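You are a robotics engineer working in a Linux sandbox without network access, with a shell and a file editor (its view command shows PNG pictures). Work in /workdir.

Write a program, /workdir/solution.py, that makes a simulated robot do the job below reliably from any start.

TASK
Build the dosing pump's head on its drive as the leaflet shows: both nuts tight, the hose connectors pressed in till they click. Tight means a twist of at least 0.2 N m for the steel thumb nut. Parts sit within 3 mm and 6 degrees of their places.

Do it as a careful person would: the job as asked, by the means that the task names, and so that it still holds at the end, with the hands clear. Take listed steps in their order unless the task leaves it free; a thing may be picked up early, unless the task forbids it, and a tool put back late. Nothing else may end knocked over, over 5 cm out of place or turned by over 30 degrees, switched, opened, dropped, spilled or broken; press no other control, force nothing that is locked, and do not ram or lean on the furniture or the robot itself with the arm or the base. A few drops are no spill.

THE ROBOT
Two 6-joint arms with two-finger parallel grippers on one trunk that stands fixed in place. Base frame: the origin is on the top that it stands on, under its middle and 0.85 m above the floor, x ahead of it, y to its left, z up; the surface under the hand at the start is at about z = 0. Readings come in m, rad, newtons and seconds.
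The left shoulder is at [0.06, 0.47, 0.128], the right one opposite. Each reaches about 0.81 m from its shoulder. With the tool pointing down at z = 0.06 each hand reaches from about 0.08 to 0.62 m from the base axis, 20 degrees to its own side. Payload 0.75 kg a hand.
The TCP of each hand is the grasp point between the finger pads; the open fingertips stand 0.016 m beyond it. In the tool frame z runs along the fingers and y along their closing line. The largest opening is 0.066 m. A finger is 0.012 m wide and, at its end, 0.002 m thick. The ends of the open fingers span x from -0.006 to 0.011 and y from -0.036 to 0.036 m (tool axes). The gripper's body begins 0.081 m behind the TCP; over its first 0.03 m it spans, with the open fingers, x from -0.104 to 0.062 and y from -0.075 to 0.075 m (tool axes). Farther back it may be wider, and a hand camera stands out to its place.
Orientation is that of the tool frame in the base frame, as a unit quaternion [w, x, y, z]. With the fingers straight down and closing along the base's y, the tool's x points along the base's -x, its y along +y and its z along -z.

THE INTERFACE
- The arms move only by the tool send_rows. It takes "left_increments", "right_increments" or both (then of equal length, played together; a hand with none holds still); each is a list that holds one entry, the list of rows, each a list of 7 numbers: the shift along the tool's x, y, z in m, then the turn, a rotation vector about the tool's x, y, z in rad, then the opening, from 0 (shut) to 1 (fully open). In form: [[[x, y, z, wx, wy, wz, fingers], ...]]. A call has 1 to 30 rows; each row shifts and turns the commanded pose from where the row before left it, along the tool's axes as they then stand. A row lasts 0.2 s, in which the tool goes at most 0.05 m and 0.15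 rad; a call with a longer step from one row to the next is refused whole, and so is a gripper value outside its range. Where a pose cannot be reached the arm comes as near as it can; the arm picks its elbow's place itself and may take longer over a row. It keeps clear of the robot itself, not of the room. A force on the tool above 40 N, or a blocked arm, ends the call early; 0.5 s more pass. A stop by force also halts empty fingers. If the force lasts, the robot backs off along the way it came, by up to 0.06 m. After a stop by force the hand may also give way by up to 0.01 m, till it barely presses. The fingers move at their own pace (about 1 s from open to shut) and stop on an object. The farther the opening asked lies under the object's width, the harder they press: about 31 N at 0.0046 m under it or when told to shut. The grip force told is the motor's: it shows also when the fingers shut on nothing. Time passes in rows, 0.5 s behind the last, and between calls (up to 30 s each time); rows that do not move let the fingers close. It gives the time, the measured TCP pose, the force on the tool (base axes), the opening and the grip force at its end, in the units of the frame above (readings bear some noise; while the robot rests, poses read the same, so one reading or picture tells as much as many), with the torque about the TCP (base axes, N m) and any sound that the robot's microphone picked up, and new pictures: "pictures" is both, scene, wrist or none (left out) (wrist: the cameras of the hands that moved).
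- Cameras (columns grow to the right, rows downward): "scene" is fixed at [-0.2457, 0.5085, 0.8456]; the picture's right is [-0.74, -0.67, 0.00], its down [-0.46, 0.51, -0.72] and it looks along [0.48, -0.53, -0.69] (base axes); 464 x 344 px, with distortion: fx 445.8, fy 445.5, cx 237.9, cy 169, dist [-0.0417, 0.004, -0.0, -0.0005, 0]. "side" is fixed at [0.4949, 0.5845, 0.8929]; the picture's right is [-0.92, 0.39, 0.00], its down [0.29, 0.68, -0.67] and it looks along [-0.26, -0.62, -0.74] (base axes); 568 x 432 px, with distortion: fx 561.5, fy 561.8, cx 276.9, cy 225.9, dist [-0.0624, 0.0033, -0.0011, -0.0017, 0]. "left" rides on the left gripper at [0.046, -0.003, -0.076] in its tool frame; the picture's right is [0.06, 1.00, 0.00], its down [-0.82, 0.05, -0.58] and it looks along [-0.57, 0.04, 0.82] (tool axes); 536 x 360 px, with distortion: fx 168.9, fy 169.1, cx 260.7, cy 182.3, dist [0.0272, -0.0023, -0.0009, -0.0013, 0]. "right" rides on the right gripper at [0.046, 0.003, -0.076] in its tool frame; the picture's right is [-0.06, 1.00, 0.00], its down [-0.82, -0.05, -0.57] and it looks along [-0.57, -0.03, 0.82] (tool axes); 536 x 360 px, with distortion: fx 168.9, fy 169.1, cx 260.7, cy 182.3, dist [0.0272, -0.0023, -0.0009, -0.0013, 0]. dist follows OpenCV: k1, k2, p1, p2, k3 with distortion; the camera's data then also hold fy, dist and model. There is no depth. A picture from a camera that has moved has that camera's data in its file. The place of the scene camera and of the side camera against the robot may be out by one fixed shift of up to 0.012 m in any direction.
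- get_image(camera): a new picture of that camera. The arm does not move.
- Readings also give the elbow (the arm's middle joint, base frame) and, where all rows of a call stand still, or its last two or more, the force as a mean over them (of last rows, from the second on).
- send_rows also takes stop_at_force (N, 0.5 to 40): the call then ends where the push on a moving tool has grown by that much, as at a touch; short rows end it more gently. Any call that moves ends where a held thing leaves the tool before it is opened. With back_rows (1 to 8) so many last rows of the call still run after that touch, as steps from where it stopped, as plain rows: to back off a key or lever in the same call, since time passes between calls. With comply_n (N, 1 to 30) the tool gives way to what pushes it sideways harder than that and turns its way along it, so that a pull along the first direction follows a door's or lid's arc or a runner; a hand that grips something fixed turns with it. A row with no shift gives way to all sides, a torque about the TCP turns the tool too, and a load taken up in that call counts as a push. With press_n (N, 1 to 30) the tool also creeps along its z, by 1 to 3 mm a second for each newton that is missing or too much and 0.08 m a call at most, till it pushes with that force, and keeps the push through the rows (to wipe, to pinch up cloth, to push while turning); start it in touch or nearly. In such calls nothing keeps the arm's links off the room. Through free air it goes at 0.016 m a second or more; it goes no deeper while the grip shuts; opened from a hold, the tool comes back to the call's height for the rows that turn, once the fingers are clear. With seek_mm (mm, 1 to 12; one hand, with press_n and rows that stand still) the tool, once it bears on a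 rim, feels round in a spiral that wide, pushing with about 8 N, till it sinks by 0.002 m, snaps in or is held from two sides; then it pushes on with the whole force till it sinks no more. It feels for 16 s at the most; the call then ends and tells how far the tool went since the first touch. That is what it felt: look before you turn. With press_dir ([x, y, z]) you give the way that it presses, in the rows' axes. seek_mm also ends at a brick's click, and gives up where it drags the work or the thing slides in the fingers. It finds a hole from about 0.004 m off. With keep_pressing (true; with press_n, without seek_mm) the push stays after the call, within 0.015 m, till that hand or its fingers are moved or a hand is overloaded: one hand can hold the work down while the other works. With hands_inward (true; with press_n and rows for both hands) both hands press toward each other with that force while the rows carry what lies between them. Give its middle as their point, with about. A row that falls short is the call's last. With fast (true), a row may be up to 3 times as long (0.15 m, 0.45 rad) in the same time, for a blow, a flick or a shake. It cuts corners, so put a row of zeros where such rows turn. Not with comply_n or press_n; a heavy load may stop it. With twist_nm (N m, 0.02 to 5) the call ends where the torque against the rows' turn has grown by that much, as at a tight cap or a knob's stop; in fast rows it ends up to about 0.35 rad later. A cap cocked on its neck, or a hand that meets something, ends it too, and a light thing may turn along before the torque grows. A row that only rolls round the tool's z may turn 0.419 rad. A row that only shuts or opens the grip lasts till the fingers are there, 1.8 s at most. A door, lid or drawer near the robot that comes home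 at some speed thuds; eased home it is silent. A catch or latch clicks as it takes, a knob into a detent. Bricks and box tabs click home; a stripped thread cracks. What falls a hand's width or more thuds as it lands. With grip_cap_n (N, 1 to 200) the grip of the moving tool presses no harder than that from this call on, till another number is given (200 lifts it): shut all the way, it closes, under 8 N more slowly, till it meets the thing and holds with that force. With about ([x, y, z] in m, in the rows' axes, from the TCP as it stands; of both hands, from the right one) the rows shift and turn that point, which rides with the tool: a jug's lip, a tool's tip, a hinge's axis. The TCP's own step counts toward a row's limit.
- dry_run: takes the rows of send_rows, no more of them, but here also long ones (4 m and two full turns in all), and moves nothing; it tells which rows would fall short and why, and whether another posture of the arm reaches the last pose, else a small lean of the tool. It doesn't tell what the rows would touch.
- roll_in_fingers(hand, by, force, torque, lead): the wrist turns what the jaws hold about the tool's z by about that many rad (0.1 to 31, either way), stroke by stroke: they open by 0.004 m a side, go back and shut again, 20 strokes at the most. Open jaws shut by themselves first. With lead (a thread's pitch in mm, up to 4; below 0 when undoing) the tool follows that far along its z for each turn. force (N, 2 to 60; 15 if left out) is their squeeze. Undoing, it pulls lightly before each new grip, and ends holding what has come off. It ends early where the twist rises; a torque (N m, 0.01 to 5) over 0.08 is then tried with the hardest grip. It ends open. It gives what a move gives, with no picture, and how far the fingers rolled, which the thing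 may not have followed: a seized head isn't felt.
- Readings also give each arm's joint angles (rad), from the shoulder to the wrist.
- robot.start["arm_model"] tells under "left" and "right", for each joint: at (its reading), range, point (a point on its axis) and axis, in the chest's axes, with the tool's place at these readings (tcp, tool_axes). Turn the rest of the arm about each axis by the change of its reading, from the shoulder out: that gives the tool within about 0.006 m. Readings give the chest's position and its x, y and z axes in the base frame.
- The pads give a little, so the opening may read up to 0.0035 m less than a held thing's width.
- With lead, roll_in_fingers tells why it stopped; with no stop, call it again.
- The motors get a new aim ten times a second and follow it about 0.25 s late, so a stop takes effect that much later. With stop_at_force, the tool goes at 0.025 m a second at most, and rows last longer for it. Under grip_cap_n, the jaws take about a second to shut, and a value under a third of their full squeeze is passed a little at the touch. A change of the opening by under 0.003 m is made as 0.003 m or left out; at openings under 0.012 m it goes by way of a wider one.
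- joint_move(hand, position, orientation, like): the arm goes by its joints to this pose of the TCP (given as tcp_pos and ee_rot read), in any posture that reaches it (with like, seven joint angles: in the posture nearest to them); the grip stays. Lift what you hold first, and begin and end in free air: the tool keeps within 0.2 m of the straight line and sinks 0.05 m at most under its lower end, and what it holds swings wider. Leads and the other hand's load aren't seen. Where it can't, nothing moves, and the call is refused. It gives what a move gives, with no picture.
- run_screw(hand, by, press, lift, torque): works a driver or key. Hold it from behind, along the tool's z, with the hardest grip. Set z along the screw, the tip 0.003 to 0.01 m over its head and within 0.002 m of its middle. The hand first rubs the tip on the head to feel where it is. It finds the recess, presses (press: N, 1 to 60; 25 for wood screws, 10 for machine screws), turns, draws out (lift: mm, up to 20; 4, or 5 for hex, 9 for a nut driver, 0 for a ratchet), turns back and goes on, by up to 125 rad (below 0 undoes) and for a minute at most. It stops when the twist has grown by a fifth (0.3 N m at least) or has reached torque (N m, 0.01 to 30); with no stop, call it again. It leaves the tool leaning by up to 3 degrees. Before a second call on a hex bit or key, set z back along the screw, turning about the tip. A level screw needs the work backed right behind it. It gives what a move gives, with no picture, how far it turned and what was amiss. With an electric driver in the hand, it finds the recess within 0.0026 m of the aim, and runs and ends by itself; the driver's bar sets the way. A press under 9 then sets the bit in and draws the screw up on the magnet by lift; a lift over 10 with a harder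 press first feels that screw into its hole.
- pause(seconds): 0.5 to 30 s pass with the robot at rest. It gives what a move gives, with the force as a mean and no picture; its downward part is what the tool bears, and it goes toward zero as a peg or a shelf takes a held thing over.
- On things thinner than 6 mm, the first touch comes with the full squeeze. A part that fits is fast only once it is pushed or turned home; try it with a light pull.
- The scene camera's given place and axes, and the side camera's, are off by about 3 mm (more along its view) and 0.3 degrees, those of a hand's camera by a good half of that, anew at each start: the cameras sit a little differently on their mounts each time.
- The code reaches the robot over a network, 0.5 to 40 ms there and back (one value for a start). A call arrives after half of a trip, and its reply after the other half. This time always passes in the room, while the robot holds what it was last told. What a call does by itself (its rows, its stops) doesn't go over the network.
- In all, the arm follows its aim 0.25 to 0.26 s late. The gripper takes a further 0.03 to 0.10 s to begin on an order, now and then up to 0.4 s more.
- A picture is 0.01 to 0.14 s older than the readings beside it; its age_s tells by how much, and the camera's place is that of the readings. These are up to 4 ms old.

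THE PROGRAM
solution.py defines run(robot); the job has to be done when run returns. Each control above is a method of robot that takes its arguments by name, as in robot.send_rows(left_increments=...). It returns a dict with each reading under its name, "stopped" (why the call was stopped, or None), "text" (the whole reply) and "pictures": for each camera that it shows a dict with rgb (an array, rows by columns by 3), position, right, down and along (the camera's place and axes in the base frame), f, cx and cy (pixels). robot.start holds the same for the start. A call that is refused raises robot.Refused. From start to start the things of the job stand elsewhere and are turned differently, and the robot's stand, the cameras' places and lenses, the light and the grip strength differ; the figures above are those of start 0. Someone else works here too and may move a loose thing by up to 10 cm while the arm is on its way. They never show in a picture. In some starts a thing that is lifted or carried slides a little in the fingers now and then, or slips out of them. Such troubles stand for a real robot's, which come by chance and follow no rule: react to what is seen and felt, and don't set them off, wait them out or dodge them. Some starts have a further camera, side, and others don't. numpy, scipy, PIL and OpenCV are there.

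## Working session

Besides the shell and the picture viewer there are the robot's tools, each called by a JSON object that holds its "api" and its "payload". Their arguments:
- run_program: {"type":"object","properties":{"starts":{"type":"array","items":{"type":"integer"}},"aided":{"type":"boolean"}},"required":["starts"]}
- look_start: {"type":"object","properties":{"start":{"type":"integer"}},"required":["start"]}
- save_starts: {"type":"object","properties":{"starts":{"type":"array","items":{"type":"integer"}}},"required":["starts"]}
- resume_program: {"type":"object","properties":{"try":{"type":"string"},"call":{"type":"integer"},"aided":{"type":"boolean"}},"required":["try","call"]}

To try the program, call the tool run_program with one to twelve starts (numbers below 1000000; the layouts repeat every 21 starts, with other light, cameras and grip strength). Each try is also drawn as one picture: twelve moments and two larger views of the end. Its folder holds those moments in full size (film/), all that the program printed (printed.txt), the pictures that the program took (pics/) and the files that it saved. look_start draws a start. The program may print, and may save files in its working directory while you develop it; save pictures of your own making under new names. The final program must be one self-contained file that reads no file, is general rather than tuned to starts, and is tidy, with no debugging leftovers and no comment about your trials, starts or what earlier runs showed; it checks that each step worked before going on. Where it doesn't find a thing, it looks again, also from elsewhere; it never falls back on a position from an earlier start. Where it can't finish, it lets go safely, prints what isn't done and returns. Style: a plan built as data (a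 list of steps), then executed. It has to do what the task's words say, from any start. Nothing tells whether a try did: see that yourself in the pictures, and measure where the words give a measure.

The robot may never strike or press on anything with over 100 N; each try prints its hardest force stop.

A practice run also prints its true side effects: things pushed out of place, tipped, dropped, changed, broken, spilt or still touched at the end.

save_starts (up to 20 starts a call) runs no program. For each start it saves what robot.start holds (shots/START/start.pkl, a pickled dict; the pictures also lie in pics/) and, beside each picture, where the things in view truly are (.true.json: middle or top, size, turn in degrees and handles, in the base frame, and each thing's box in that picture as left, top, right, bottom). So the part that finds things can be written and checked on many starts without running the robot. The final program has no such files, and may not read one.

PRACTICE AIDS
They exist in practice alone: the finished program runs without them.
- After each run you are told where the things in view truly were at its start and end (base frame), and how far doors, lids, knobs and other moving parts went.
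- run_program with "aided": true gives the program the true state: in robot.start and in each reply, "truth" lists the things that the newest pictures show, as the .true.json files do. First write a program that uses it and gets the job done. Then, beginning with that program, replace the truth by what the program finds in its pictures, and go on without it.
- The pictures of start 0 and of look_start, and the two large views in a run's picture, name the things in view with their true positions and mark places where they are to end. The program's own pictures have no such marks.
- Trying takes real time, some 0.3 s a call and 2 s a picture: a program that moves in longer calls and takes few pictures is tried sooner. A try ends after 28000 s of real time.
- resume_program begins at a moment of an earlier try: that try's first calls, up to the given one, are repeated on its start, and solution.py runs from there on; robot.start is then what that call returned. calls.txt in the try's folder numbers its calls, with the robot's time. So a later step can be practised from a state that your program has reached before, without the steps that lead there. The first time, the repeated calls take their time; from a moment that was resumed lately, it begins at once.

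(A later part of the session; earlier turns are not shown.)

{"api": "run_program", "payload": {"starts": [210,213,215,216,220,221,222,224,229,230,211,217]}}

```text
start 210: the program ran to its end; ended at 879 s after 1515 calls; force stops 0; side effects: none; picture: runs/034_start210/film.png
truly, at the start (base frame, m): pump drive middle [0.323, -0.087, 0.067], turned -90.0 degrees; pump rotor middle [0.369, -0.229, 0.025], turned -45.0 degrees; pump roller middle [0.301, 0.029, 0.017], turned -4.0 degrees; pump roller middle [0.385, 0.016, 0.017], turned -99.0 degrees; pump roller middle [0.487, -0.305, 0.009], turned 10.0 degrees; pump roller middle [0.488, -0.27, 0.009], turned -25.0 degrees; rotor disc middle [0.391, -0.339, 0.013], turned 145.0 degrees; tube cassette middle [0.355, 0.113, 0.038], turned -90.0 degrees; pump cover middle [0.177, 0.149, 0.021], turned 30.0 degrees; steel thumb nut middle [0.199, 0.011, 0.016], turned -22.0 degrees; hose connector middle [0.274, -0.198, 0.015], turned -74.0 degrees; steel thumb nut middle [0.282, -0.273, 0.016], turned -180.0 degrees; hose connector middle [0.265, -0.463, 0.007], turned 175.0 degrees; water bottle cap middle [0.52, 0.49, 0.164], turned -85.0 degrees; small beaker middle [0.39, 0.495, 0.034], turned -120.0 degrees; lab beaker middle [0.38, 0.39, 0.048], turned -70.0 degrees
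truly, at the end (base frame, m): pump drive middle [0.323, -0.088, 0.067], turned -90.0 degrees; pump rotor middle [0.328, -0.088, 0.088], turned -91.0 degrees; pump roller middle [0.348, -0.089, 0.089], turned -74.0 degrees; pump roller middle [0.307, -0.087, 0.089], turned -9.0 degrees; pump roller middle [0.328, -0.068, 0.089], turned 116.0 degrees; rotor disc middle [0.328, -0.088, 0.102], turned 178.0 degrees; tube cassette middle [0.32, -0.089, 0.1], turned -90.0 degrees; pump cover middle [0.328, -0.088, 0.122], turned 90.0 degrees; steel thumb nut middle [0.328, -0.137, 0.123], turned -114.0 degrees; hose connector middle [0.276, -0.134, 0.117], turned 21.0 degrees; steel thumb nut middle [0.328, -0.039, 0.123], turned 131.0 degrees; hose connector middle [0.276, -0.042, 0.117], turned 40.0 degrees; tube stopper middle [0.221, 0.457, 0.107], turned -93.0 degrees; tube stopper middle [0.222, 0.481, 0.107], turned -90.0 degrees; tube stopper middle [0.222, 0.507, 0.107], turned -90.0 degrees; water bottle cap middle [0.52, 0.49, 0.164], turned -85.0 degrees
done: rotor on the shaft
done: roller 1 on its pin
done: roller 2 on its pin
done: roller 3 on its pin
done: roller 4 on its pin
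done: disc on the pins
done: cassette on the studs
done: cover on the studs
done: nut 1 on its stud
done: nut 1 tight
done: nut 2 on its stud
done: nut 2 tight
done: connector 1 pressed in
done: connector 2 pressed in

start 213: the program ran to its end; ended at 970 s after 1452 calls; force stops 0; side effects: none; picture: runs/034_start213/film.png
truly, at the start (base frame, m): pump drive middle [0.325, -0.09, 0.067], turned -90.0 degrees; pump rotor middle [0.442, -0.171, 0.024], turned -1.0 degrees; pump roller middle [0.464, -0.303, 0.009], turned -64.0 degrees; pump roller middle [0.365, 0.011, 0.017], turned -68.0 degrees; pump roller middle [0.467, -0.261, 0.009], turned 99.0 degrees; pump roller middle [0.317, -0.205, 0.017], turned 108.0 degrees; rotor disc middle [0.377, -0.356, 0.013], turned 76.0 degrees; tube cassette middle [0.4, 0.13, 0.038], turned -91.0 degrees; pump cover middle [0.17, 0.094, 0.02], turned 34.0 degrees; steel thumb nut middle [0.161, -0.12, 0.008], turned 160.0 degrees; hose connector middle [0.269, 0.017, 0.015], turned 113.0 degrees; steel thumb nut middle [0.305, -0.423, 0.013], turned -173.0 degrees; hose connector middle [0.231, -0.227, 0.015], turned -30.0 degrees; water bottle cap middle [0.52, 0.49, 0.164], turned -85.0 degrees; small beaker middle [0.39, 0.495, 0.034], turned -120.0 degrees; lab beaker middle [0.38, 0.39, 0.048], turned -70.0 degrees
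truly, at the end (base frame, m): pump drive middle [0.324, -0.093, 0.067], turned -91.0 degrees; pump rotor middle [0.329, -0.093, 0.088], turned -91.0 degrees; pump roller middle [0.329, -0.114, 0.089], turned -69.0 degrees; pump roller middle [0.33, -0.073, 0.089], turned -53.0 degrees; pump roller middle [0.309, -0.093, 0.089], turned 33.0 degrees; pump roller middle [0.35, -0.094, 0.089], turned -157.0 degrees; rotor disc middle [0.329, -0.093, 0.102], turned 89.0 degrees; tube cassette middle [0.322, -0.093, 0.1], turned -91.0 degrees; pump cover middle [0.33, -0.093, 0.122], turned 89.0 degrees; steel thumb nut middle [0.328, -0.142, 0.123], turned 20.0 degrees; hose connector middle [0.278, -0.046, 0.117], turned 111.0 degrees; steel thumb nut middle [0.33, -0.044, 0.123], turned 55.0 degrees; hose connector middle [0.277, -0.139, 0.117], turned -1.0 degrees; tube stopper middle [0.221, 0.457, 0.107], turned -94.0 degrees; tube stopper middle [0.222, 0.481, 0.107], turned -90.0 degrees; tube stopper middle [0.222, 0.507, 0.107], turned -90.0 degrees
done: rotor on the shaft
done: roller 1 on its pin
done: roller 2 on its pin
done: roller 3 on its pin
done: roller 4 on its pin
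done: disc on the pins
done: cassette on the studs
done: cover on the studs
done: nut 1 on its stud
done: nut 1 tight
done: nut 2 on its stud
done: nut 2 tight
done: connector 1 pressed in
done: connector 2 pressed in

start 215: the program ran to its end; ended at 862 s after 2193 calls; force stops 0; side effects: none; picture: runs/034_start215/film.png
truly, at the start (base frame, m): pump drive middle [0.311, -0.076, 0.067], turned -91.0 degrees; pump rotor middle [0.364, -0.221, 0.025], turned -91.0 degrees; pump roller middle [0.41, -0.009, 0.017], turned -144.0 degrees; pump roller middle [0.418, -0.155, 0.017], turned -103.0 degrees; pump roller middle [0.455, -0.282, 0.009], turned -49.0 degrees; pump roller middle [0.429, -0.207, 0.007], turned 75.0 degrees; rotor disc middle [0.319, -0.304, 0.013], turned -163.0 degrees; tube cassette middle [0.376, 0.127, 0.038], turned -108.0 degrees; pump cover middle [0.187, 0.161, 0.021], turned 104.0 degrees; steel thumb nut middle [0.181, -0.19, 0.016], turned -85.0 degrees; hose connector middle [0.1, -0.267, 0.007], turned 162.0 degrees; steel thumb nut middle [0.336, -0.466, 0.008], turned -35.0 degrees; hose connector middle [0.131, -0.27, 0.007], turned -49.0 degrees; water bottle cap middle [0.52, 0.49, 0.164], turned -85.0 degrees; small beaker middle [0.39, 0.495, 0.034], turned -120.0 degrees; lab beaker middle [0.38, 0.39, 0.048], turned -70.0 degrees
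truly, at the end (base frame, m): pump drive middle [0.312, -0.08, 0.067], turned -94.0 degrees; pump rotor middle [0.317, -0.08, 0.088], turned -91.0 degrees; pump roller middle [0.297, -0.08, 0.089], turned -158.0 degrees; pump roller middle [0.318, -0.06, 0.089], turned 1.0 degrees; pump roller middle [0.337, -0.08, 0.089], turned -21.0 degrees; pump roller middle [0.317, -0.1, 0.089], turned 147.0 degrees; rotor disc middle [0.317, -0.08, 0.102], turned 180.0 degrees; tube cassette middle [0.309, -0.08, 0.1], turned -94.0 degrees; pump cover middle [0.317, -0.081, 0.122], turned 86.0 degrees; steel thumb nut middle [0.314, -0.129, 0.123], turned -134.0 degrees; hose connector middle [0.268, -0.031, 0.117], turned 126.0 degrees; steel thumb nut middle [0.32, -0.031, 0.123], turned -86.0 degrees; hose connector middle [0.262, -0.123, 0.117], turned -18.0 degrees; tube stopper middle [0.22, 0.457, 0.107], turned -95.0 degrees; water bottle cap middle [0.52, 0.49, 0.164], turned -85.0 degrees; glass test tube middle [0.247, 0.428, 0.055], turned -90.0 degrees
done: rotor on the shaft
done: roller 1 on its pin
done: roller 2 on its pin
done: roller 3 on its pin
done: roller 4 on its pin
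done: disc on the pins
done: cassette on the studs
done: cover on the studs
done: nut 1 on its stud
done: nut 1 tight
done: nut 2 on its stud
done: nut 2 tight
done: connector 1 pressed in
done: connector 2 pressed in

start 216: the program ran to its end; ended at 839 s after 1976 calls; force stops 0; side effects: none; picture: runs/034_start216/film.png
truly, at the start (base frame, m): pump drive middle [0.325, -0.09, 0.067], turned -90.0 degrees; pump rotor middle [0.414, -0.231, 0.025], turned 24.0 degrees; pump roller middle [0.459, -0.012, 0.009], turned 14.0 degrees; pump roller middle [0.422, -0.019, 0.017], turned -46.0 degrees; pump roller middle [0.313, -0.375, 0.017], turned -173.0 degrees; pump roller middle [0.389, -0.311, 0.017], turned 30.0 degrees; rotor disc middle [0.426, -0.378, 0.013], turned 59.0 degrees; tube cassette middle [0.373, 0.188, 0.038], turned -104.0 degrees; pump cover middle [0.174, 0.059, 0.02], turned 103.0 degrees; steel thumb nut middle [0.227, -0.236, 0.016], turned 46.0 degrees; hose connector middle [0.218, -0.162, 0.015], turned -112.0 degrees; steel thumb nut middle [0.048, -0.228, 0.008], turned -136.0 degrees; hose connector middle [0.237, -0.418, 0.007], turned -76.0 degrees; water bottle cap middle [0.52, 0.49, 0.164], turned -85.0 degrees; small beaker middle [0.39, 0.495, 0.034], turned -120.0 degrees; lab beaker middle [0.38, 0.39, 0.048], turned -70.0 degrees
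truly, at the end (base frame, m): pump drive middle [0.325, -0.091, 0.067], turned -91.0 degrees; pump rotor middle [0.33, -0.091, 0.088], turned 3.0 degrees; pump roller middle [0.331, -0.112, 0.089], turned 65.0 degrees; pump roller middle [0.309, -0.092, 0.089], turned -69.0 degrees; pump roller middle [0.35, -0.09, 0.089], turned -161.0 degrees; pump roller middle [0.329, -0.071, 0.089], turned 94.0 degrees; rotor disc middle [0.33, -0.091, 0.102], turned 93.0 degrees; tube cassette middle [0.322, -0.092, 0.1], turned -91.0 degrees; pump cover middle [0.33, -0.092, 0.122], turned 89.0 degrees; steel thumb nut middle [0.329, -0.14, 0.123], turned 0.0 degrees; hose connector middle [0.278, -0.137, 0.117], turned 111.0 degrees; steel thumb nut middle [0.33, -0.042, 0.123], turned 131.0 degrees; hose connector middle [0.279, -0.045, 0.117], turned 130.0 degrees; tube stopper middle [0.221, 0.457, 0.107], turned -93.0 degrees; tube stopper middle [0.222, 0.481, 0.107], turned -90.0 degrees; tube stopper middle [0.222, 0.507, 0.107], turned -90.0 degrees
done: rotor on the shaft
done: roller 1 on its pin
done: roller 2 on its pin
done: roller 3 on its pin
done: roller 4 on its pin
done: disc on the pins
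done: cassette on the studs
done: cover on the studs
done: nut 1 on its stud
done: nut 1 tight
done: nut 2 on its stud
done: nut 2 tight
done: connector 1 pressed in
done: connector 2 pressed in

start 220: the program ran to its end; ended at 950 s after 2032 calls; force stops 0; side effects: none; picture: runs/034_start220/film.png
truly, at the start (base frame, m): pump drive middle [0.325, -0.09, 0.067], turned -90.0 degrees; pump rotor middle [0.38, -0.235, 0.025], turned -90.0 degrees; pump roller middle [0.456, -0.226, 0.009], turned -100.0 degrees; pump roller middle [0.467, -0.275, 0.009], turned 178.0 degrees; pump roller middle [0.468, -0.319, 0.009], turned 139.0 degrees; rotor disc middle [0.401, -0.341, 0.013], turned 164.0 degrees; tube cassette middle [0.298, 0.169, 0.038], turned -135.0 degrees; pump cover middle [0.178, -0.066, 0.02], turned 58.0 degrees; steel thumb nut middle [0.233, -0.299, 0.016], turned 113.0 degrees; hose connector middle [0.238, -0.468, 0.007], turned -126.0 degrees; steel thumb nut middle [0.315, -0.467, 0.008], turned -173.0 degrees; hose connector middle [0.164, -0.323, 0.007], turned -113.0 degrees; water bottle cap middle [0.52, 0.49, 0.164], turned -85.0 degrees; small beaker middle [0.39, 0.495, 0.034], turned -120.0 degrees; lab beaker middle [0.38, 0.39, 0.048], turned -70.0 degrees; water bottle middle [0.52, 0.49, 0.084], turned -85.0 degrees
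truly, at the end (base frame, m): pump drive middle [0.324, -0.091, 0.067], turned -90.0 degrees; pump rotor middle [0.329, -0.091, 0.088], turned -86.0 degrees; pump roller middle [0.349, -0.09, 0.089], turned 81.0 degrees; pump roller middle [0.331, -0.112, 0.089], turned 180.0 degrees; pump roller middle [0.328, -0.071, 0.089], turned -148.0 degrees; rotor disc middle [0.329, -0.091, 0.102], turned -176.0 degrees; tube cassette middle [0.322, -0.091, 0.099], turned -90.0 degrees; pump cover middle [0.33, -0.091, 0.122], turned 90.0 degrees; steel thumb nut middle [0.33, -0.042, 0.123], turned 46.0 degrees; hose connector middle [0.278, -0.045, 0.117], turned 127.0 degrees; steel thumb nut middle [0.329, -0.14, 0.123], turned 122.0 degrees; hose connector middle [0.277, -0.137, 0.117], turned 40.0 degrees; tube stopper middle [0.22, 0.457, 0.107], turned -97.0 degrees; tube stopper middle [0.222, 0.482, 0.107], turned -90.0 degrees; tube stopper middle [0.222, 0.508, 0.107], turned -90.0 degrees; glass test tube middle [0.247, 0.428, 0.055], turned -90.0 degrees
done: rotor on the shaft
setback: the roller is not where it was
done: roller 1 on its pin
done: roller 2 on its pin
done: roller 3 on its pin
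done: roller 4 on its pin
done: disc on the pins
done: cassette on the studs
done: cover on the studs
done: nut 1 on its stud
done: nut 1 tight
done: nut 2 on its stud
done: nut 2 tight
done: connector 1 pressed in
done: connector 2 pressed in

start 221: the program ran to its end; ended at 992 s after 2646 calls; force stops 0; side effects: none; picture: runs/034_start221/film.png
truly, at the start (base frame, m): pump drive middle [0.317, -0.078, 0.067], turned -91.0 degrees; pump rotor middle [0.342, -0.289, 0.025], turned -86.0 degrees; pump roller middle [0.343, -0.366, 0.017], turned -26.0 degrees; pump roller middle [0.417, 0.023, 0.017], turned 121.0 degrees; pump roller middle [0.419, -0.27, 0.017], turned 9.0 degrees; pump roller middle [0.367, -0.187, 0.017], turned 150.0 degrees; rotor disc middle [0.426, -0.352, 0.011], turned -34.0 degrees; tube cassette middle [0.353, 0.121, 0.038], turned -91.0 degrees; pump cover middle [0.192, 0.121, 0.021], turned 168.0 degrees; steel thumb nut middle [0.191, 0.041, 0.016], turned 95.0 degrees; hose connector middle [0.254, -0.44, 0.007], turned 51.0 degrees; steel thumb nut middle [0.211, -0.383, 0.016], turned 13.0 degrees; hose connector middle [0.187, -0.302, 0.015], turned -140.0 degrees; pump kit board middle [0.302, -0.078, 0.01], turned -91.0 degrees; pump leaflet middle [0.593, -0.019, 0.133], turned -90.0 degrees; blank tube middle [0.222, 0.377, 0.055], turned -90.0 degrees
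truly, at the end (base frame, m): pump drive middle [0.317, -0.08, 0.067], turned -92.0 degrees; pump rotor middle [0.322, -0.08, 0.088], turned -93.0 degrees; pump roller middle [0.301, -0.079, 0.089], turned -26.0 degrees; pump roller middle [0.321, -0.101, 0.089], turned 153.0 degrees; pump roller middle [0.342, -0.082, 0.089], turned -12.0 degrees; pump roller middle [0.323, -0.06, 0.089], turned 149.0 degrees; rotor disc middle [0.322, -0.08, 0.102], turned -92.0 degrees; tube cassette middle [0.314, -0.08, 0.1], turned -92.0 degrees; pump cover middle [0.322, -0.081, 0.122], turned 88.0 degrees; steel thumb nut middle [0.32, -0.13, 0.123], turned 108.0 degrees; hose connector middle [0.268, -0.125, 0.117], turned 73.0 degrees; steel thumb nut middle [0.324, -0.032, 0.123], turned -37.0 degrees; hose connector middle [0.272, -0.033, 0.117], turned 16.0 degrees; tube stopper middle [0.221, 0.457, 0.107], turned -93.0 degrees; tube stopper middle [0.222, 0.481, 0.107], turned -90.0 degrees; tube stopper middle [0.222, 0.507, 0.107], turned -90.0 degrees
done: rotor on the shaft
done: roller 1 on its pin
done: roller 2 on its pin
done: roller 3 on its pin
done: roller 4 on its pin
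done: disc on the pins
done: cassette on the studs
done: cover on the studs
done: nut 1 on its stud
done: nut 1 tight
done: nut 2 on its stud
done: nut 2 tight
setback: the right arm was stopped (stopped in row 1 (right hand): the held thing left the tool; the commanded pose is now the measured one)
done: connector 1 pressed in
done: connector 2 pressed in

start 222: the program ran to its end; ended at 907 s after 1941 calls; force stops 0; side effects: none; picture: runs/034_start222/film.png
truly, at the start (base frame, m): pump drive middle [0.31, -0.058, 0.067], turned -92.0 degrees; pump rotor middle [0.38, -0.199, 0.025], turned -169.0 degrees; pump roller middle [0.458, -0.117, 0.009], turned -28.0 degrees; pump roller middle [0.467, -0.359, 0.009], turned 155.0 degrees; pump roller middle [0.459, -0.18, 0.009], turned 10.0 degrees; pump roller middle [0.303, -0.319, 0.017], turned -71.0 degrees; rotor disc middle [0.383, -0.31, 0.013], turned 101.0 degrees; tube cassette middle [0.389, 0.12, 0.038], turned -115.0 degrees; pump cover middle [0.187, 0.157, 0.021], turned -154.0 degrees; steel thumb nut middle [0.178, 0.031, 0.016], turned 124.0 degrees; hose connector middle [0.181, -0.38, 0.008], turned -129.0 degrees; steel thumb nut middle [0.319, -0.431, 0.008], turned 126.0 degrees; hose connector middle [0.208, -0.234, 0.015], turned -36.0 degrees; water bottle cap middle [0.52, 0.49, 0.164], turned -85.0 degrees; small beaker middle [0.39, 0.495, 0.034], turned -120.0 degrees; lab beaker middle [0.38, 0.39, 0.048], turned -70.0 degrees
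truly, at the end (base frame, m): pump drive middle [0.313, -0.065, 0.067], turned -97.0 degrees; pump rotor middle [0.318, -0.066, 0.088], turned 173.0 degrees; pump roller middle [0.32, -0.046, 0.089], turned -2.0 degrees; pump roller middle [0.315, -0.086, 0.089], turned 160.0 degrees; pump roller middle [0.297, -0.064, 0.089], turned -55.0 degrees; pump roller middle [0.338, -0.069, 0.089], turned -75.0 degrees; rotor disc middle [0.318, -0.066, 0.102], turned 83.0 degrees; tube cassette middle [0.31, -0.064, 0.1], turned -98.0 degrees; pump cover middle [0.318, -0.066, 0.122], turned -97.0 degrees; steel thumb nut middle [0.312, -0.114, 0.123], turned 116.0 degrees; hose connector middle [0.272, -0.013, 0.117], turned 33.0 degrees; steel thumb nut middle [0.324, -0.017, 0.123], turned 42.0 degrees; hose connector middle [0.26, -0.104, 0.117], turned 14.0 degrees; tube stopper middle [0.22, 0.457, 0.107], turned -95.0 degrees; tube stopper middle [0.222, 0.482, 0.107], turned -90.0 degrees; tube stopper middle [0.222, 0.508, 0.107], turned -90.0 degrees
done: rotor on the shaft
done: roller 1 on its pin
done: roller 2 on its pin
done: roller 3 on its pin
done: roller 4 on its pin
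done: disc on the pins
done: cassette on the studs
done: cover on the studs
done: nut 1 on its stud
done: nut 1 tight
done: nut 2 on its stud
done: nut 2 tight
done: connector 1 pressed in
done: connector 2 pressed in

start 224: the program ran to its end; ended at 955 s after 2353 calls; force stops 0; side effects: none; picture: runs/034_start224/film.png
truly, at the start (base frame, m): pump drive middle [0.331, -0.087, 0.067], turned -90.0 degrees; pump rotor middle [0.388, -0.232, 0.025], turned -90.0 degrees; pump roller middle [0.388, 0.02, 0.017], turned 10.0 degrees; pump roller middle [0.431, -0.017, 0.017], turned 40.0 degrees; pump roller middle [0.304, -0.252, 0.017], turned -160.0 degrees; pump roller middle [0.453, -0.216, 0.007], turned 89.0 degrees; rotor disc middle [0.458, -0.324, 0.01], turned 124.0 degrees; tube cassette middle [0.365, 0.148, 0.038], turned 50.0 degrees; pump cover middle [0.224, 0.162, 0.021], turned 94.0 degrees; steel thumb nut middle [0.299, -0.412, 0.013], turned -176.0 degrees; hose connector middle [0.232, -0.439, 0.007], turned -64.0 degrees; steel thumb nut middle [0.323, -0.462, 0.008], turned -5.0 degrees; hose connector middle [0.208, -0.308, 0.015], turned -139.0 degrees; water bottle cap middle [0.52, 0.49, 0.164], turned -85.0 degrees; small beaker middle [0.39, 0.495, 0.034], turned -120.0 degrees; lab beaker middle [0.38, 0.39, 0.048], turned -70.0 degrees
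truly, at the end (base frame, m): pump drive middle [0.331, -0.089, 0.067], turned -90.0 degrees; pump rotor middle [0.336, -0.089, 0.088], turned -88.0 degrees; pump roller middle [0.335, -0.068, 0.089], turned 6.0 degrees; pump roller middle [0.315, -0.089, 0.089], turned 22.0 degrees; pump roller middle [0.356, -0.088, 0.089], turned -166.0 degrees; pump roller middle [0.337, -0.109, 0.089], turned 116.0 degrees; rotor disc middle [0.336, -0.089, 0.102], turned -179.0 degrees; tube cassette middle [0.328, -0.089, 0.1], turned -90.0 degrees; pump cover middle [0.336, -0.089, 0.122], turned 90.0 degrees; steel thumb nut middle [0.336, -0.04, 0.123], turned -137.0 degrees; hose connector middle [0.284, -0.043, 0.117], turned 141.0 degrees; steel thumb nut middle [0.336, -0.138, 0.123], turned -51.0 degrees; hose connector middle [0.284, -0.135, 0.117], turned 38.0 degrees; tube stopper middle [0.221, 0.457, 0.107], turned -93.0 degrees; tube stopper middle [0.222, 0.482, 0.107], turned -90.0 degrees; glass test tube middle [0.247, 0.48, 0.055], turned -90.0 degrees
done: rotor on the shaft
done: roller 1 on its pin
done: roller 2 on its pin
done: roller 3 on its pin
done: roller 4 on its pin
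done: disc on the pins
done: cassette on the studs
done: cover on the studs
done: nut 1 on its stud
done: nut 1 tight
done: nut 2 on its stud
done: nut 2 tight
done: connector 1 pressed in
done: connector 2 pressed in

start 229: the program ran to its end; ended at 852 s after 1228 calls; force stops 0; side effects: none; picture: runs/034_start229/film.png
truly, at the start (base frame, m): pump drive middle [0.314, -0.094, 0.067], turned -90.0 degrees; pump rotor middle [0.368, -0.24, 0.025], turned -90.0 degrees; pump roller middle [0.475, -0.267, 0.009], turned -134.0 degrees; pump roller middle [0.47, -0.368, 0.009], turned -159.0 degrees; pump roller middle [0.471, -0.109, 0.009], turned -173.0 degrees; pump roller middle [0.307, -0.226, 0.017], turned -92.0 degrees; rotor disc middle [0.346, -0.32, 0.013], turned 7.0 degrees; tube cassette middle [0.356, 0.083, 0.038], turned -60.0 degrees; pump cover middle [0.168, 0.145, 0.02], turned -94.0 degrees; steel thumb nut middle [0.223, 0.044, 0.016], turned 177.0 degrees; hose connector middle [0.185, -0.154, 0.015], turned -168.0 degrees; steel thumb nut middle [0.271, -0.472, 0.008], turned -172.0 degrees; hose connector middle [0.267, -0.348, 0.015], turned -114.0 degrees; water bottle cap middle [0.52, 0.49, 0.164], turned -85.0 degrees; small beaker middle [0.39, 0.495, 0.034], turned -120.0 degrees; lab beaker middle [0.38, 0.39, 0.048], turned -70.0 degrees
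truly, at the end (base frame, m): pump drive middle [0.314, -0.097, 0.067], turned -92.0 degrees; pump rotor middle [0.319, -0.097, 0.088], turned -91.0 degrees; pump roller middle [0.319, -0.118, 0.089], turned -113.0 degrees; pump roller middle [0.299, -0.097, 0.089], turned -156.0 degrees; pump roller middle [0.32, -0.077, 0.089], turned -168.0 degrees; pump roller middle [0.339, -0.098, 0.089], turned -27.0 degrees; rotor disc middle [0.319, -0.097, 0.102], turned -1.0 degrees; tube cassette middle [0.312, -0.097, 0.1], turned -92.0 degrees; pump cover middle [0.319, -0.098, 0.122], turned -92.0 degrees; steel thumb nut middle [0.318, -0.146, 0.123], turned 84.0 degrees; hose connector middle [0.269, -0.05, 0.117], turned 38.0 degrees; steel thumb nut middle [0.321, -0.048, 0.123], turned -162.0 degrees; hose connector middle [0.266, -0.142, 0.117], turned -52.0 degrees; tube stopper middle [0.219, 0.458, 0.107], turned -98.0 degrees; tube stopper middle [0.222, 0.482, 0.107], turned -90.0 degrees; tube stopper middle [0.222, 0.508, 0.107], turned -90.0 degrees
done: rotor on the shaft
done: roller 1 on its pin
done: roller 2 on its pin
done: roller 3 on its pin
done: roller 4 on its pin
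done: disc on the pins
done: cassette on the studs
setback: the cover sticks on its way down
done: cover on the studs
done: nut 1 on its stud
done: nut 1 tight
done: nut 2 on its stud
done: nut 2 tight
done: connector 1 pressed in
done: connector 2 pressed in

start 230: the program ran to its end; ended at 870 s after 1808 calls; force stops 0; side effects: none; picture: runs/034_start230/film.png
truly, at the start (base frame, m): pump drive middle [0.325, -0.09, 0.067], turned -90.0 degrees; pump rotor middle [0.38, -0.235, 0.025], turned -90.0 degrees; pump roller middle [0.307, -0.215, 0.017], turned -90.0 degrees; pump roller middle [0.453, 0.007, 0.009], turned 17.0 degrees; pump roller middle [0.326, -0.346, 0.017], turned -46.0 degrees; pump roller middle [0.482, -0.304, 0.009], turned 27.0 degrees; rotor disc middle [0.385, -0.343, 0.013], turned 11.0 degrees; tube cassette middle [0.369, 0.153, 0.038], turned 6.0 degrees; pump cover middle [0.217, 0.148, 0.021], turned -133.0 degrees; steel thumb nut middle [0.202, -0.442, 0.008], turned -36.0 degrees; hose connector middle [0.197, -0.059, 0.015], turned -160.0 degrees; steel thumb nut middle [0.195, -0.313, 0.016], turned -61.0 degrees; hose connector middle [0.246, -0.231, 0.015], turned -56.0 degrees; water bottle cap middle [0.52, 0.49, 0.164], turned -85.0 degrees; small beaker middle [0.39, 0.495, 0.034], turned -120.0 degrees; lab beaker middle [0.38, 0.39, 0.048], turned -70.0 degrees
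truly, at the end (base frame, m): pump drive middle [0.325, -0.09, 0.067], turned -90.0 degrees; pump rotor middle [0.33, -0.09, 0.088], turned -88.0 degrees; pump roller middle [0.309, -0.091, 0.089], turned 152.0 degrees; pump roller middle [0.35, -0.09, 0.089], turned -153.0 degrees; pump roller middle [0.329, -0.07, 0.089], turned -44.0 degrees; pump roller middle [0.33, -0.111, 0.089], turned 43.0 degrees; rotor disc middle [0.33, -0.09, 0.102], turned 2.0 degrees; tube cassette middle [0.322, -0.09, 0.1], turned -90.0 degrees; pump cover middle [0.33, -0.09, 0.122], turned 90.0 degrees; steel thumb nut middle [0.33, -0.041, 0.123], turned -40.0 degrees; hose connector middle [0.278, -0.044, 0.117], turned -51.0 degrees; steel thumb nut middle [0.33, -0.139, 0.123], turned -95.0 degrees; hose connector middle [0.278, -0.136, 0.117], turned 32.0 degrees; tube stopper middle [0.221, 0.457, 0.107], turned -94.0 degrees; tube stopper middle [0.222, 0.481, 0.107], turned -90.0 degrees; tube stopper middle [0.222, 0.507, 0.107], turned -90.0 degrees
done: rotor on the shaft
done: roller 1 on its pin
done: roller 2 on its pin
done: roller 3 on its pin
done: roller 4 on its pin
done: disc on the pins
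done: cassette on the studs
done: cover on the studs
done: nut 1 on its stud
done: nut 1 tight
done: nut 2 on its stud
done: nut 2 tight
done: connector 1 pressed in
done: connector 2 pressed in

start 211: the program ran to its end; ended at 775 s after 1536 calls; force stops 0; side effects: none; picture: runs/034_start211/film.png
truly, at the start (base frame, m): pump drive middle [0.31, -0.068, 0.067], turned -92.0 degrees; pump rotor middle [0.378, -0.191, 0.025], turned -92.0 degrees; pump roller middle [0.451, -0.18, 0.009], turned -69.0 degrees; pump roller middle [0.455, -0.044, 0.009], turned -171.0 degrees; pump roller middle [0.395, -0.34, 0.017], turned -158.0 degrees; pump roller middle [0.467, -0.37, 0.009], turned 36.0 degrees; rotor disc middle [0.468, -0.305, 0.005], turned -4.0 degrees; tube cassette middle [0.348, 0.131, 0.038], turned -92.0 degrees; pump cover middle [0.178, 0.083, 0.021], turned 16.0 degrees; steel thumb nut middle [0.174, 0.0, 0.016], turned 125.0 degrees; hose connector middle [0.363, -0.402, 0.007], turned -153.0 degrees; steel thumb nut middle [0.286, -0.373, 0.016], turned -1.0 degrees; hose connector middle [0.245, -0.423, 0.007], turned 67.0 degrees; pump kit board middle [0.295, -0.068, 0.01], turned -92.0 degrees; pump leaflet middle [0.585, -0.03, 0.133], turned -90.0 degrees; blank tube middle [0.222, 0.377, 0.055], turned -90.0 degrees
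truly, at the end (base frame, m): pump drive middle [0.31, -0.071, 0.067], turned -93.0 degrees; pump rotor middle [0.315, -0.071, 0.088], turned -92.0 degrees; pump roller middle [0.316, -0.05, 0.089], turned -69.0 degrees; pump roller middle [0.336, -0.072, 0.089], turned -170.0 degrees; pump roller middle [0.294, -0.07, 0.089], turned 22.0 degrees; rotor disc middle [0.315, -0.071, 0.102], turned 88.0 degrees; tube cassette middle [0.307, -0.07, 0.1], turned -94.0 degrees; pump cover middle [0.315, -0.071, 0.122], turned 86.0 degrees; steel thumb nut middle [0.312, -0.12, 0.123], turned 109.0 degrees; hose connector middle [0.266, -0.022, 0.117], turned 17.0 degrees; steel thumb nut middle [0.318, -0.022, 0.123], turned -22.0 degrees; hose connector middle [0.26, -0.114, 0.117], turned -47.0 degrees; tube stopper middle [0.221, 0.457, 0.107], turned -94.0 degrees; tube stopper middle [0.222, 0.482, 0.107], turned -90.0 degrees; tube stopper middle [0.222, 0.508, 0.107], turned -90.0 degrees; water bottle cap middle [0.52, 0.49, 0.164], turned -85.0 degrees
done: rotor on the shaft
done: roller 1 on its pin
done: roller 2 on its pin
done: roller 3 on its pin
done: roller 4 on its pin
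done: disc on the pins
done: cassette on the studs
done: cover on the studs
done: nut 1 on its stud
done: nut 1 tight
done: nut 2 on its stud
done: nut 2 tight
done: connector 1 pressed in
done: connector 2 pressed in

start 217: the program ran to its end; ended at 1040 s after 1636 calls; force stops 1, the hardest at 42 N; side effects: none; picture: runs/034_start217/film.png
truly, at the start (base frame, m): pump drive middle [0.325, -0.09, 0.067], turned -90.0 degrees; pump rotor middle [0.386, -0.246, 0.025], turned -1.0 degrees; pump roller middle [0.476, -0.337, 0.009], turned -118.0 degrees; pump roller middle [0.359, 0.015, 0.017], turned -149.0 degrees; pump roller middle [0.474, -0.275, 0.009], turned -141.0 degrees; pump roller middle [0.306, -0.277, 0.017], turned 102.0 degrees; rotor disc middle [0.404, -0.33, 0.013], turned -3.0 degrees; tube cassette middle [0.377, 0.154, 0.038], turned 153.0 degrees; pump cover middle [0.201, 0.197, 0.021], turned -59.0 degrees; steel thumb nut middle [0.212, -0.202, 0.016], turned 86.0 degrees; hose connector middle [0.202, -0.068, 0.015], turned 106.0 degrees; steel thumb nut middle [0.191, -0.464, 0.008], turned -32.0 degrees; hose connector middle [0.352, -0.382, 0.015], turned -64.0 degrees; water bottle cap middle [0.52, 0.49, 0.164], turned -85.0 degrees; small beaker middle [0.39, 0.495, 0.034], turned -120.0 degrees; lab beaker middle [0.38, 0.39, 0.048], turned -70.0 degrees
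truly, at the end (base frame, m): pump drive middle [0.325, -0.091, 0.067], turned -90.0 degrees; pump rotor middle [0.33, -0.091, 0.088], turned -2.0 degrees; pump roller middle [0.329, -0.112, 0.089], turned -114.0 degrees; pump roller middle [0.331, -0.071, 0.089], turned -158.0 degrees; pump roller middle [0.309, -0.09, 0.089], turned -115.0 degrees; pump roller middle [0.35, -0.092, 0.089], turned 62.0 degrees; rotor disc middle [0.33, -0.091, 0.102], turned -2.0 degrees; tube cassette middle [0.322, -0.091, 0.1], turned -90.0 degrees; pump cover middle [0.33, -0.092, 0.122], turned 90.0 degrees; steel thumb nut middle [0.33, -0.14, 0.123], turned 55.0 degrees; hose connector middle [0.278, -0.045, 0.117], turned 21.0 degrees; steel thumb nut middle [0.33, -0.042, 0.123], turned -134.0 degrees; hose connector middle [0.277, -0.137, 0.117], turned -71.0 degrees; tube stopper middle [0.221, 0.457, 0.107], turned -93.0 degrees; tube stopper middle [0.222, 0.481, 0.107], turned -90.0 degrees; tube stopper middle [0.222, 0.507, 0.107], turned -90.0 degrees
done: rotor on the shaft
done: roller 1 on its pin
done: roller 2 on its pin
done: roller 3 on its pin
done: roller 4 on its pin
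done: disc on the pins
setback: the right arm was stopped (stopped in row 8 (right hand): the force on the tool passed its limit at 42 N (the readings are from after the stop); the commanded pose is now the measured one)
done: cassette on the studs
done: cover on the studs
done: nut 1 on its stud
done: nut 1 tight
done: nut 2 on its stud
done: nut 2 tight
done: connector 1 pressed in
done: connector 2 pressed in
```

View /workdir/runs/034_start222/film.png

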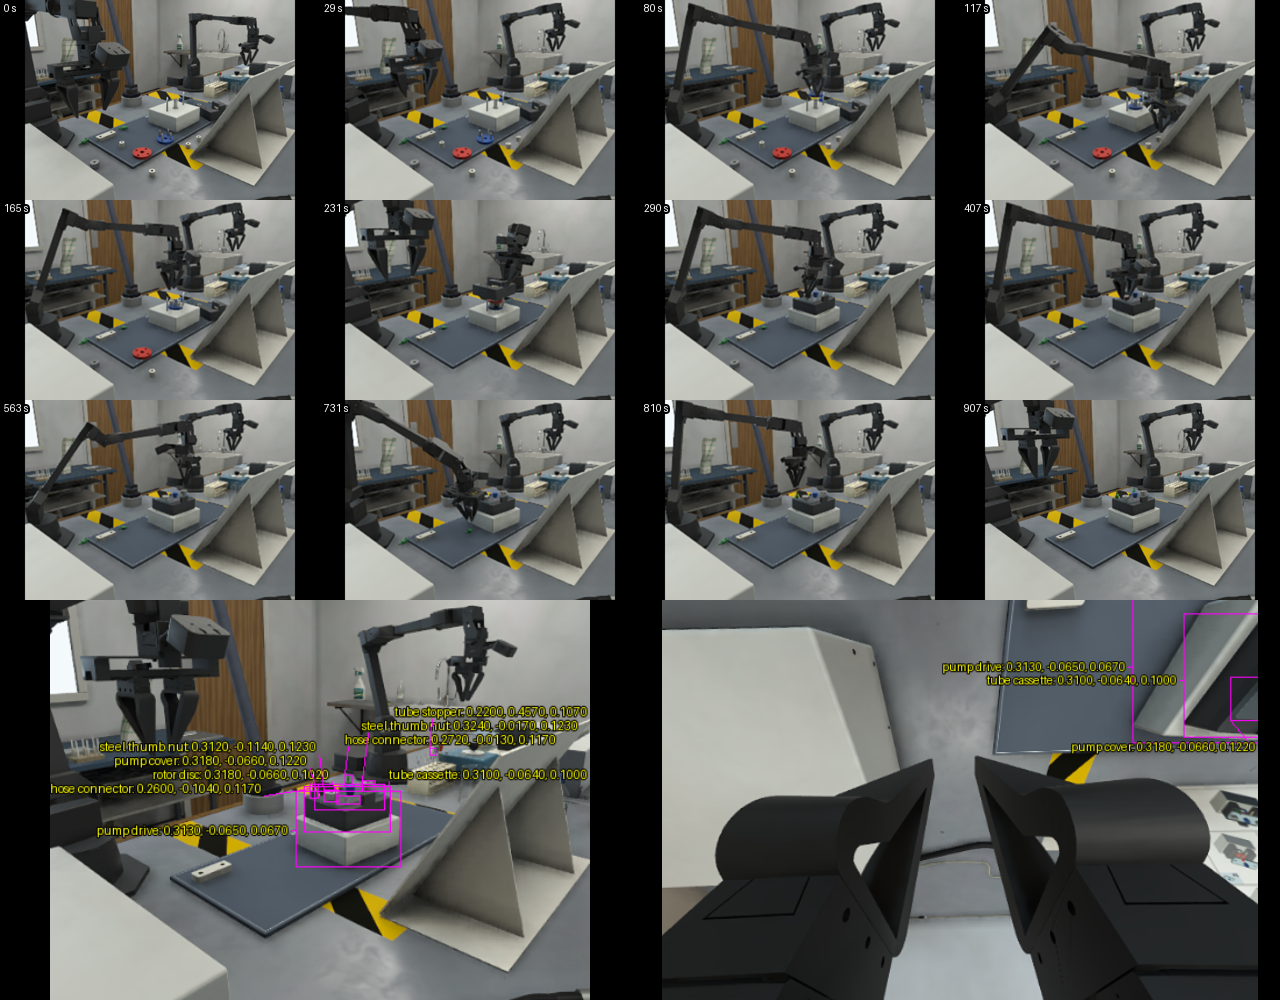

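```bash
cd /workdir; ls runs/034_start222 runs/034_start222/film; ls runs/034_start222/pics | head -5;  ls runs/034_start222/pics | wc -l; head -5 runs/034_start217/calls.txt; grep -n -i "stop" runs/034_start217/calls.txt | head
```

```text
runs/034_start222:
calls.txt
film
film.png
pics
printed.txt
solution.py

runs/034_start222/film:
00_0s.png
01_29s.png
02_80s.png
03_117s.png
04_165s.png
05_231s.png
06_290s.png
07_407s.png
08_563s.png
09_731s.png
10_810s.png
11_907s.png
000_left.json
000_left.png
000_right.json
000_right.png
000_scene.json
474
1 0.0 s get_image
2 2.5 s send_rows
3 6.0 s send_rows
4 6.0 s get_image
5 7.5 s send_rows
```

```bash
cd /workdir && for r in 113 122 120; do echo == $r; grep "   drive \|stroke\|wring\|done: nut" runs/033_start$r/dbg.txt | awk '/ drive /{s=$0; sub(/.*\/[0-9]+ /,"",s); d=s} /stroke/{printf "%s s%s %s | ", d, $4, $NF} /wring/{printf "W "} /done/{print "\n" $0}' | cut -c1-1200; done
```

```text
== 113

[270 305] ** done: nut 1 on its stud
[0.6 0.1] 0.12 s0 False | [ 0.3 -0.2] 0.0 s1 False | [ 0.9 -0.2] 0.18 s2 False | [0.2 0. ] 0.12 s3 False | [ 1.6 -2.5] -2.16 s4 False | [ 1.5 -2.7] -2.21 s5 False | [ 1.7 -2.9] -2.07 s6 True | W [ 1.6 -3. ] -2.19 s7 True | W [ 1.5 -3.1] -1.88 s8 True | W [ 1.5 -3.1] -1.91 s9 True | W [ 2.2 -4.4] -2.89 s10 True | 
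[400 470] ** done: nut 1 tight

[466 523] ** done: nut 2 on its stud
[ 2.2 -4.7] -3.13 s0 False | [ 2.1 -4.5] -2.97 s1 False | [ 2.1 -4.8] -3.1 s2 False | [ 2.1 -4.5] -2.89 s3 False | [ 1.8 -4.5] -2.93 s4 False | [ 2.  -4.9] -2.93 s5 False | [ 2.  -4.6] -2.88 s6 True | W [ 2.  -4.5] -2.83 s7 True | W [ 1.9 -4.8] -2.82 s8 True | W [ 2.  -4.6] -2.79 s9 True | 
[569 671] ** done: nut 2 tight
== 122

[326 311] ** done: nut 1 on its stud
[-0.1 -0.1] -0.11 s0 False | [-0.1  0. ] -0.08 s1 False | [ 0.2 -0.5] -0.6 s2 False | [ 0.3 -1.9] -1.59 s3 False | [ 1.1 -3.4] -2.53 s4 False | [ 1.5 -4.3] -2.83 s5 False | [ 1.6 -4.4] -3.07 s6 True | W [ 1.6 -4. ] -2.94 s7 True | W [ 1.7 -4.1] -2.85 s8 True | W [ 1.8 -4.6] -2.97 s9 True | W [ 1.9 -5.1] -3.07 s10 True | 
[440 463] ** done: nut 1 tight

[471 485] ** done: nut 2 on its stud
[ 1.6 -5.2] -3.38 s0 False | [ 1.6 -5.3] -3.33 s1 False | [ 1.7 -5.4] -3.34 s2 False | [ 1.6 -5.3] -3.32 s3 False | [ 1.5 -5.5] -3.23 s4 False | [ 1.6 -5.5] -3.17 s5 False | [ 1.6 -5.5] -3.27 s6 True | W [ 1.9 -5.8] -3.12 s7 True | W [ 1.6 -5.6] -3.25 s8 True | 
[570 624] ** done: nut 2 tight
== 120

[339 302] ** done: nut 1 on its stud
[-0.  -0.3] 0.18 s0 False | [0.  0.1] 0.11 s1 False | [ 0.1 -0. ] 0.11 s2 False | [ 0.2 -0.5] -0.37 s3 False | [-0.1 -1. ] -1.07 s4 False | [-0.  -1.4] -1.12 s5 False | [ 0.1 -1.4] -0.99 s6 True | W [ 0.4 -2.2] -1.01 s7 True | W [ 0.4 -1.8] -1.05 s8 True | 
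[429 432] ** done: nut 1 tight

[468 457] ** done: nut 2 on its stud
[-0.1 -2.2] -1.06 s0 False | [ 0.  -2.1] -1.11 s1 False | [ 0.  -2.1] -1.03 s2 False | [-0.1 -1.8] -0.92 s3 False | [-0.1 -2.3] -0.92 s4 False | [-0.1 -2.3] -0.94 s5 False | [-0.3 -2.4] -0.99 s6 True | W [-1.  -2.5] -0.57 s7 True | W [-0.3 -2.7] -0.76 s8 True | W [-0.2 -2.4] -0.77 s9 True | W [-0.1 -3.1] -0.78 s10 True | 
[604 624] ** done: nut 2 tight
```

```bash
cd /workdir && ls runs/034_start217/pics | grep -c png; awk '$2>230 && $2<300' runs/034_start217/calls.txt | grep -v dry_run | tr '\n' ';' | cut -c1-2500; ls runs/034_start217/film
```

```text
311
193 230.8 s send_rows;194 231.8 s send_rows;195 231.8 s get_image;196 233.0 s send_rows;197 233.0 s get_image;198 233.8 s send_rows;199 235.3 s send_rows;200 235.3 s get_image;201 240.3 s send_rows;202 243.1 s send_rows;203 243.1 s get_image;204 244.7 s send_rows;205 244.7 s get_image;206 245.7 s send_rows;207 245.7 s get_image;208 246.7 s send_rows;209 246.7 s get_image;210 247.7 s send_rows;211 247.7 s get_image;212 248.7 s send_rows;213 248.7 s get_image;214 249.6 s send_rows;215 249.6 s get_image;216 250.6 s send_rows;217 251.9 s send_rows;218 252.0 s get_image;219 253.8 s send_rows;220 253.8 s get_image;221 255.0 s send_rows;222 255.0 s get_image;223 256.1 s send_rows;224 256.1 s get_image;225 257.1 s send_rows;226 257.1 s get_image;227 258.1 s send_rows;228 258.1 s get_image;229 259.4 s send_rows;230 261.0 s send_rows;231 261.0 s get_image;232 264.6 s send_rows;233 269.9 s send_rows;234 269.9 s get_image;235 271.5 s send_rows;236 271.5 s get_image;237 272.5 s send_rows;238 272.5 s get_image;239 273.5 s send_rows;240 273.5 s get_image;241 274.5 s send_rows;242 274.5 s get_image;243 275.6 s send_rows;244 275.6 s get_image;245 276.6 s send_rows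;246 276.6 s get_image;247 277.8 s send_rows;248 279.2 s send_rows;249 279.2 s get_image;250 287.0 s send_rows;251 288.5 s send_rows;252 288.5 s get_image;253 289.8 s send_rows;254 289.8 s get_image;255 291.0 s send_rows;256 291.0 s get_image;257 292.4 s send_rows;258 292.4 s get_image;259 293.8 s send_rows;260 294.9 s send_rows;261 296.1 s send_rows;262 296.1 s get_image;263 298.3 s send_rows;264 299.9 s send_rows;265 299.9 s get_image;
00_0s.png
01_18s.png
02_85s.png
03_117s.png
04_177s.png
05_229s.png
06_326s.png
07_439s.png
08_606s.png
09_748s.png
10_974s.png
11_1040s.png
```

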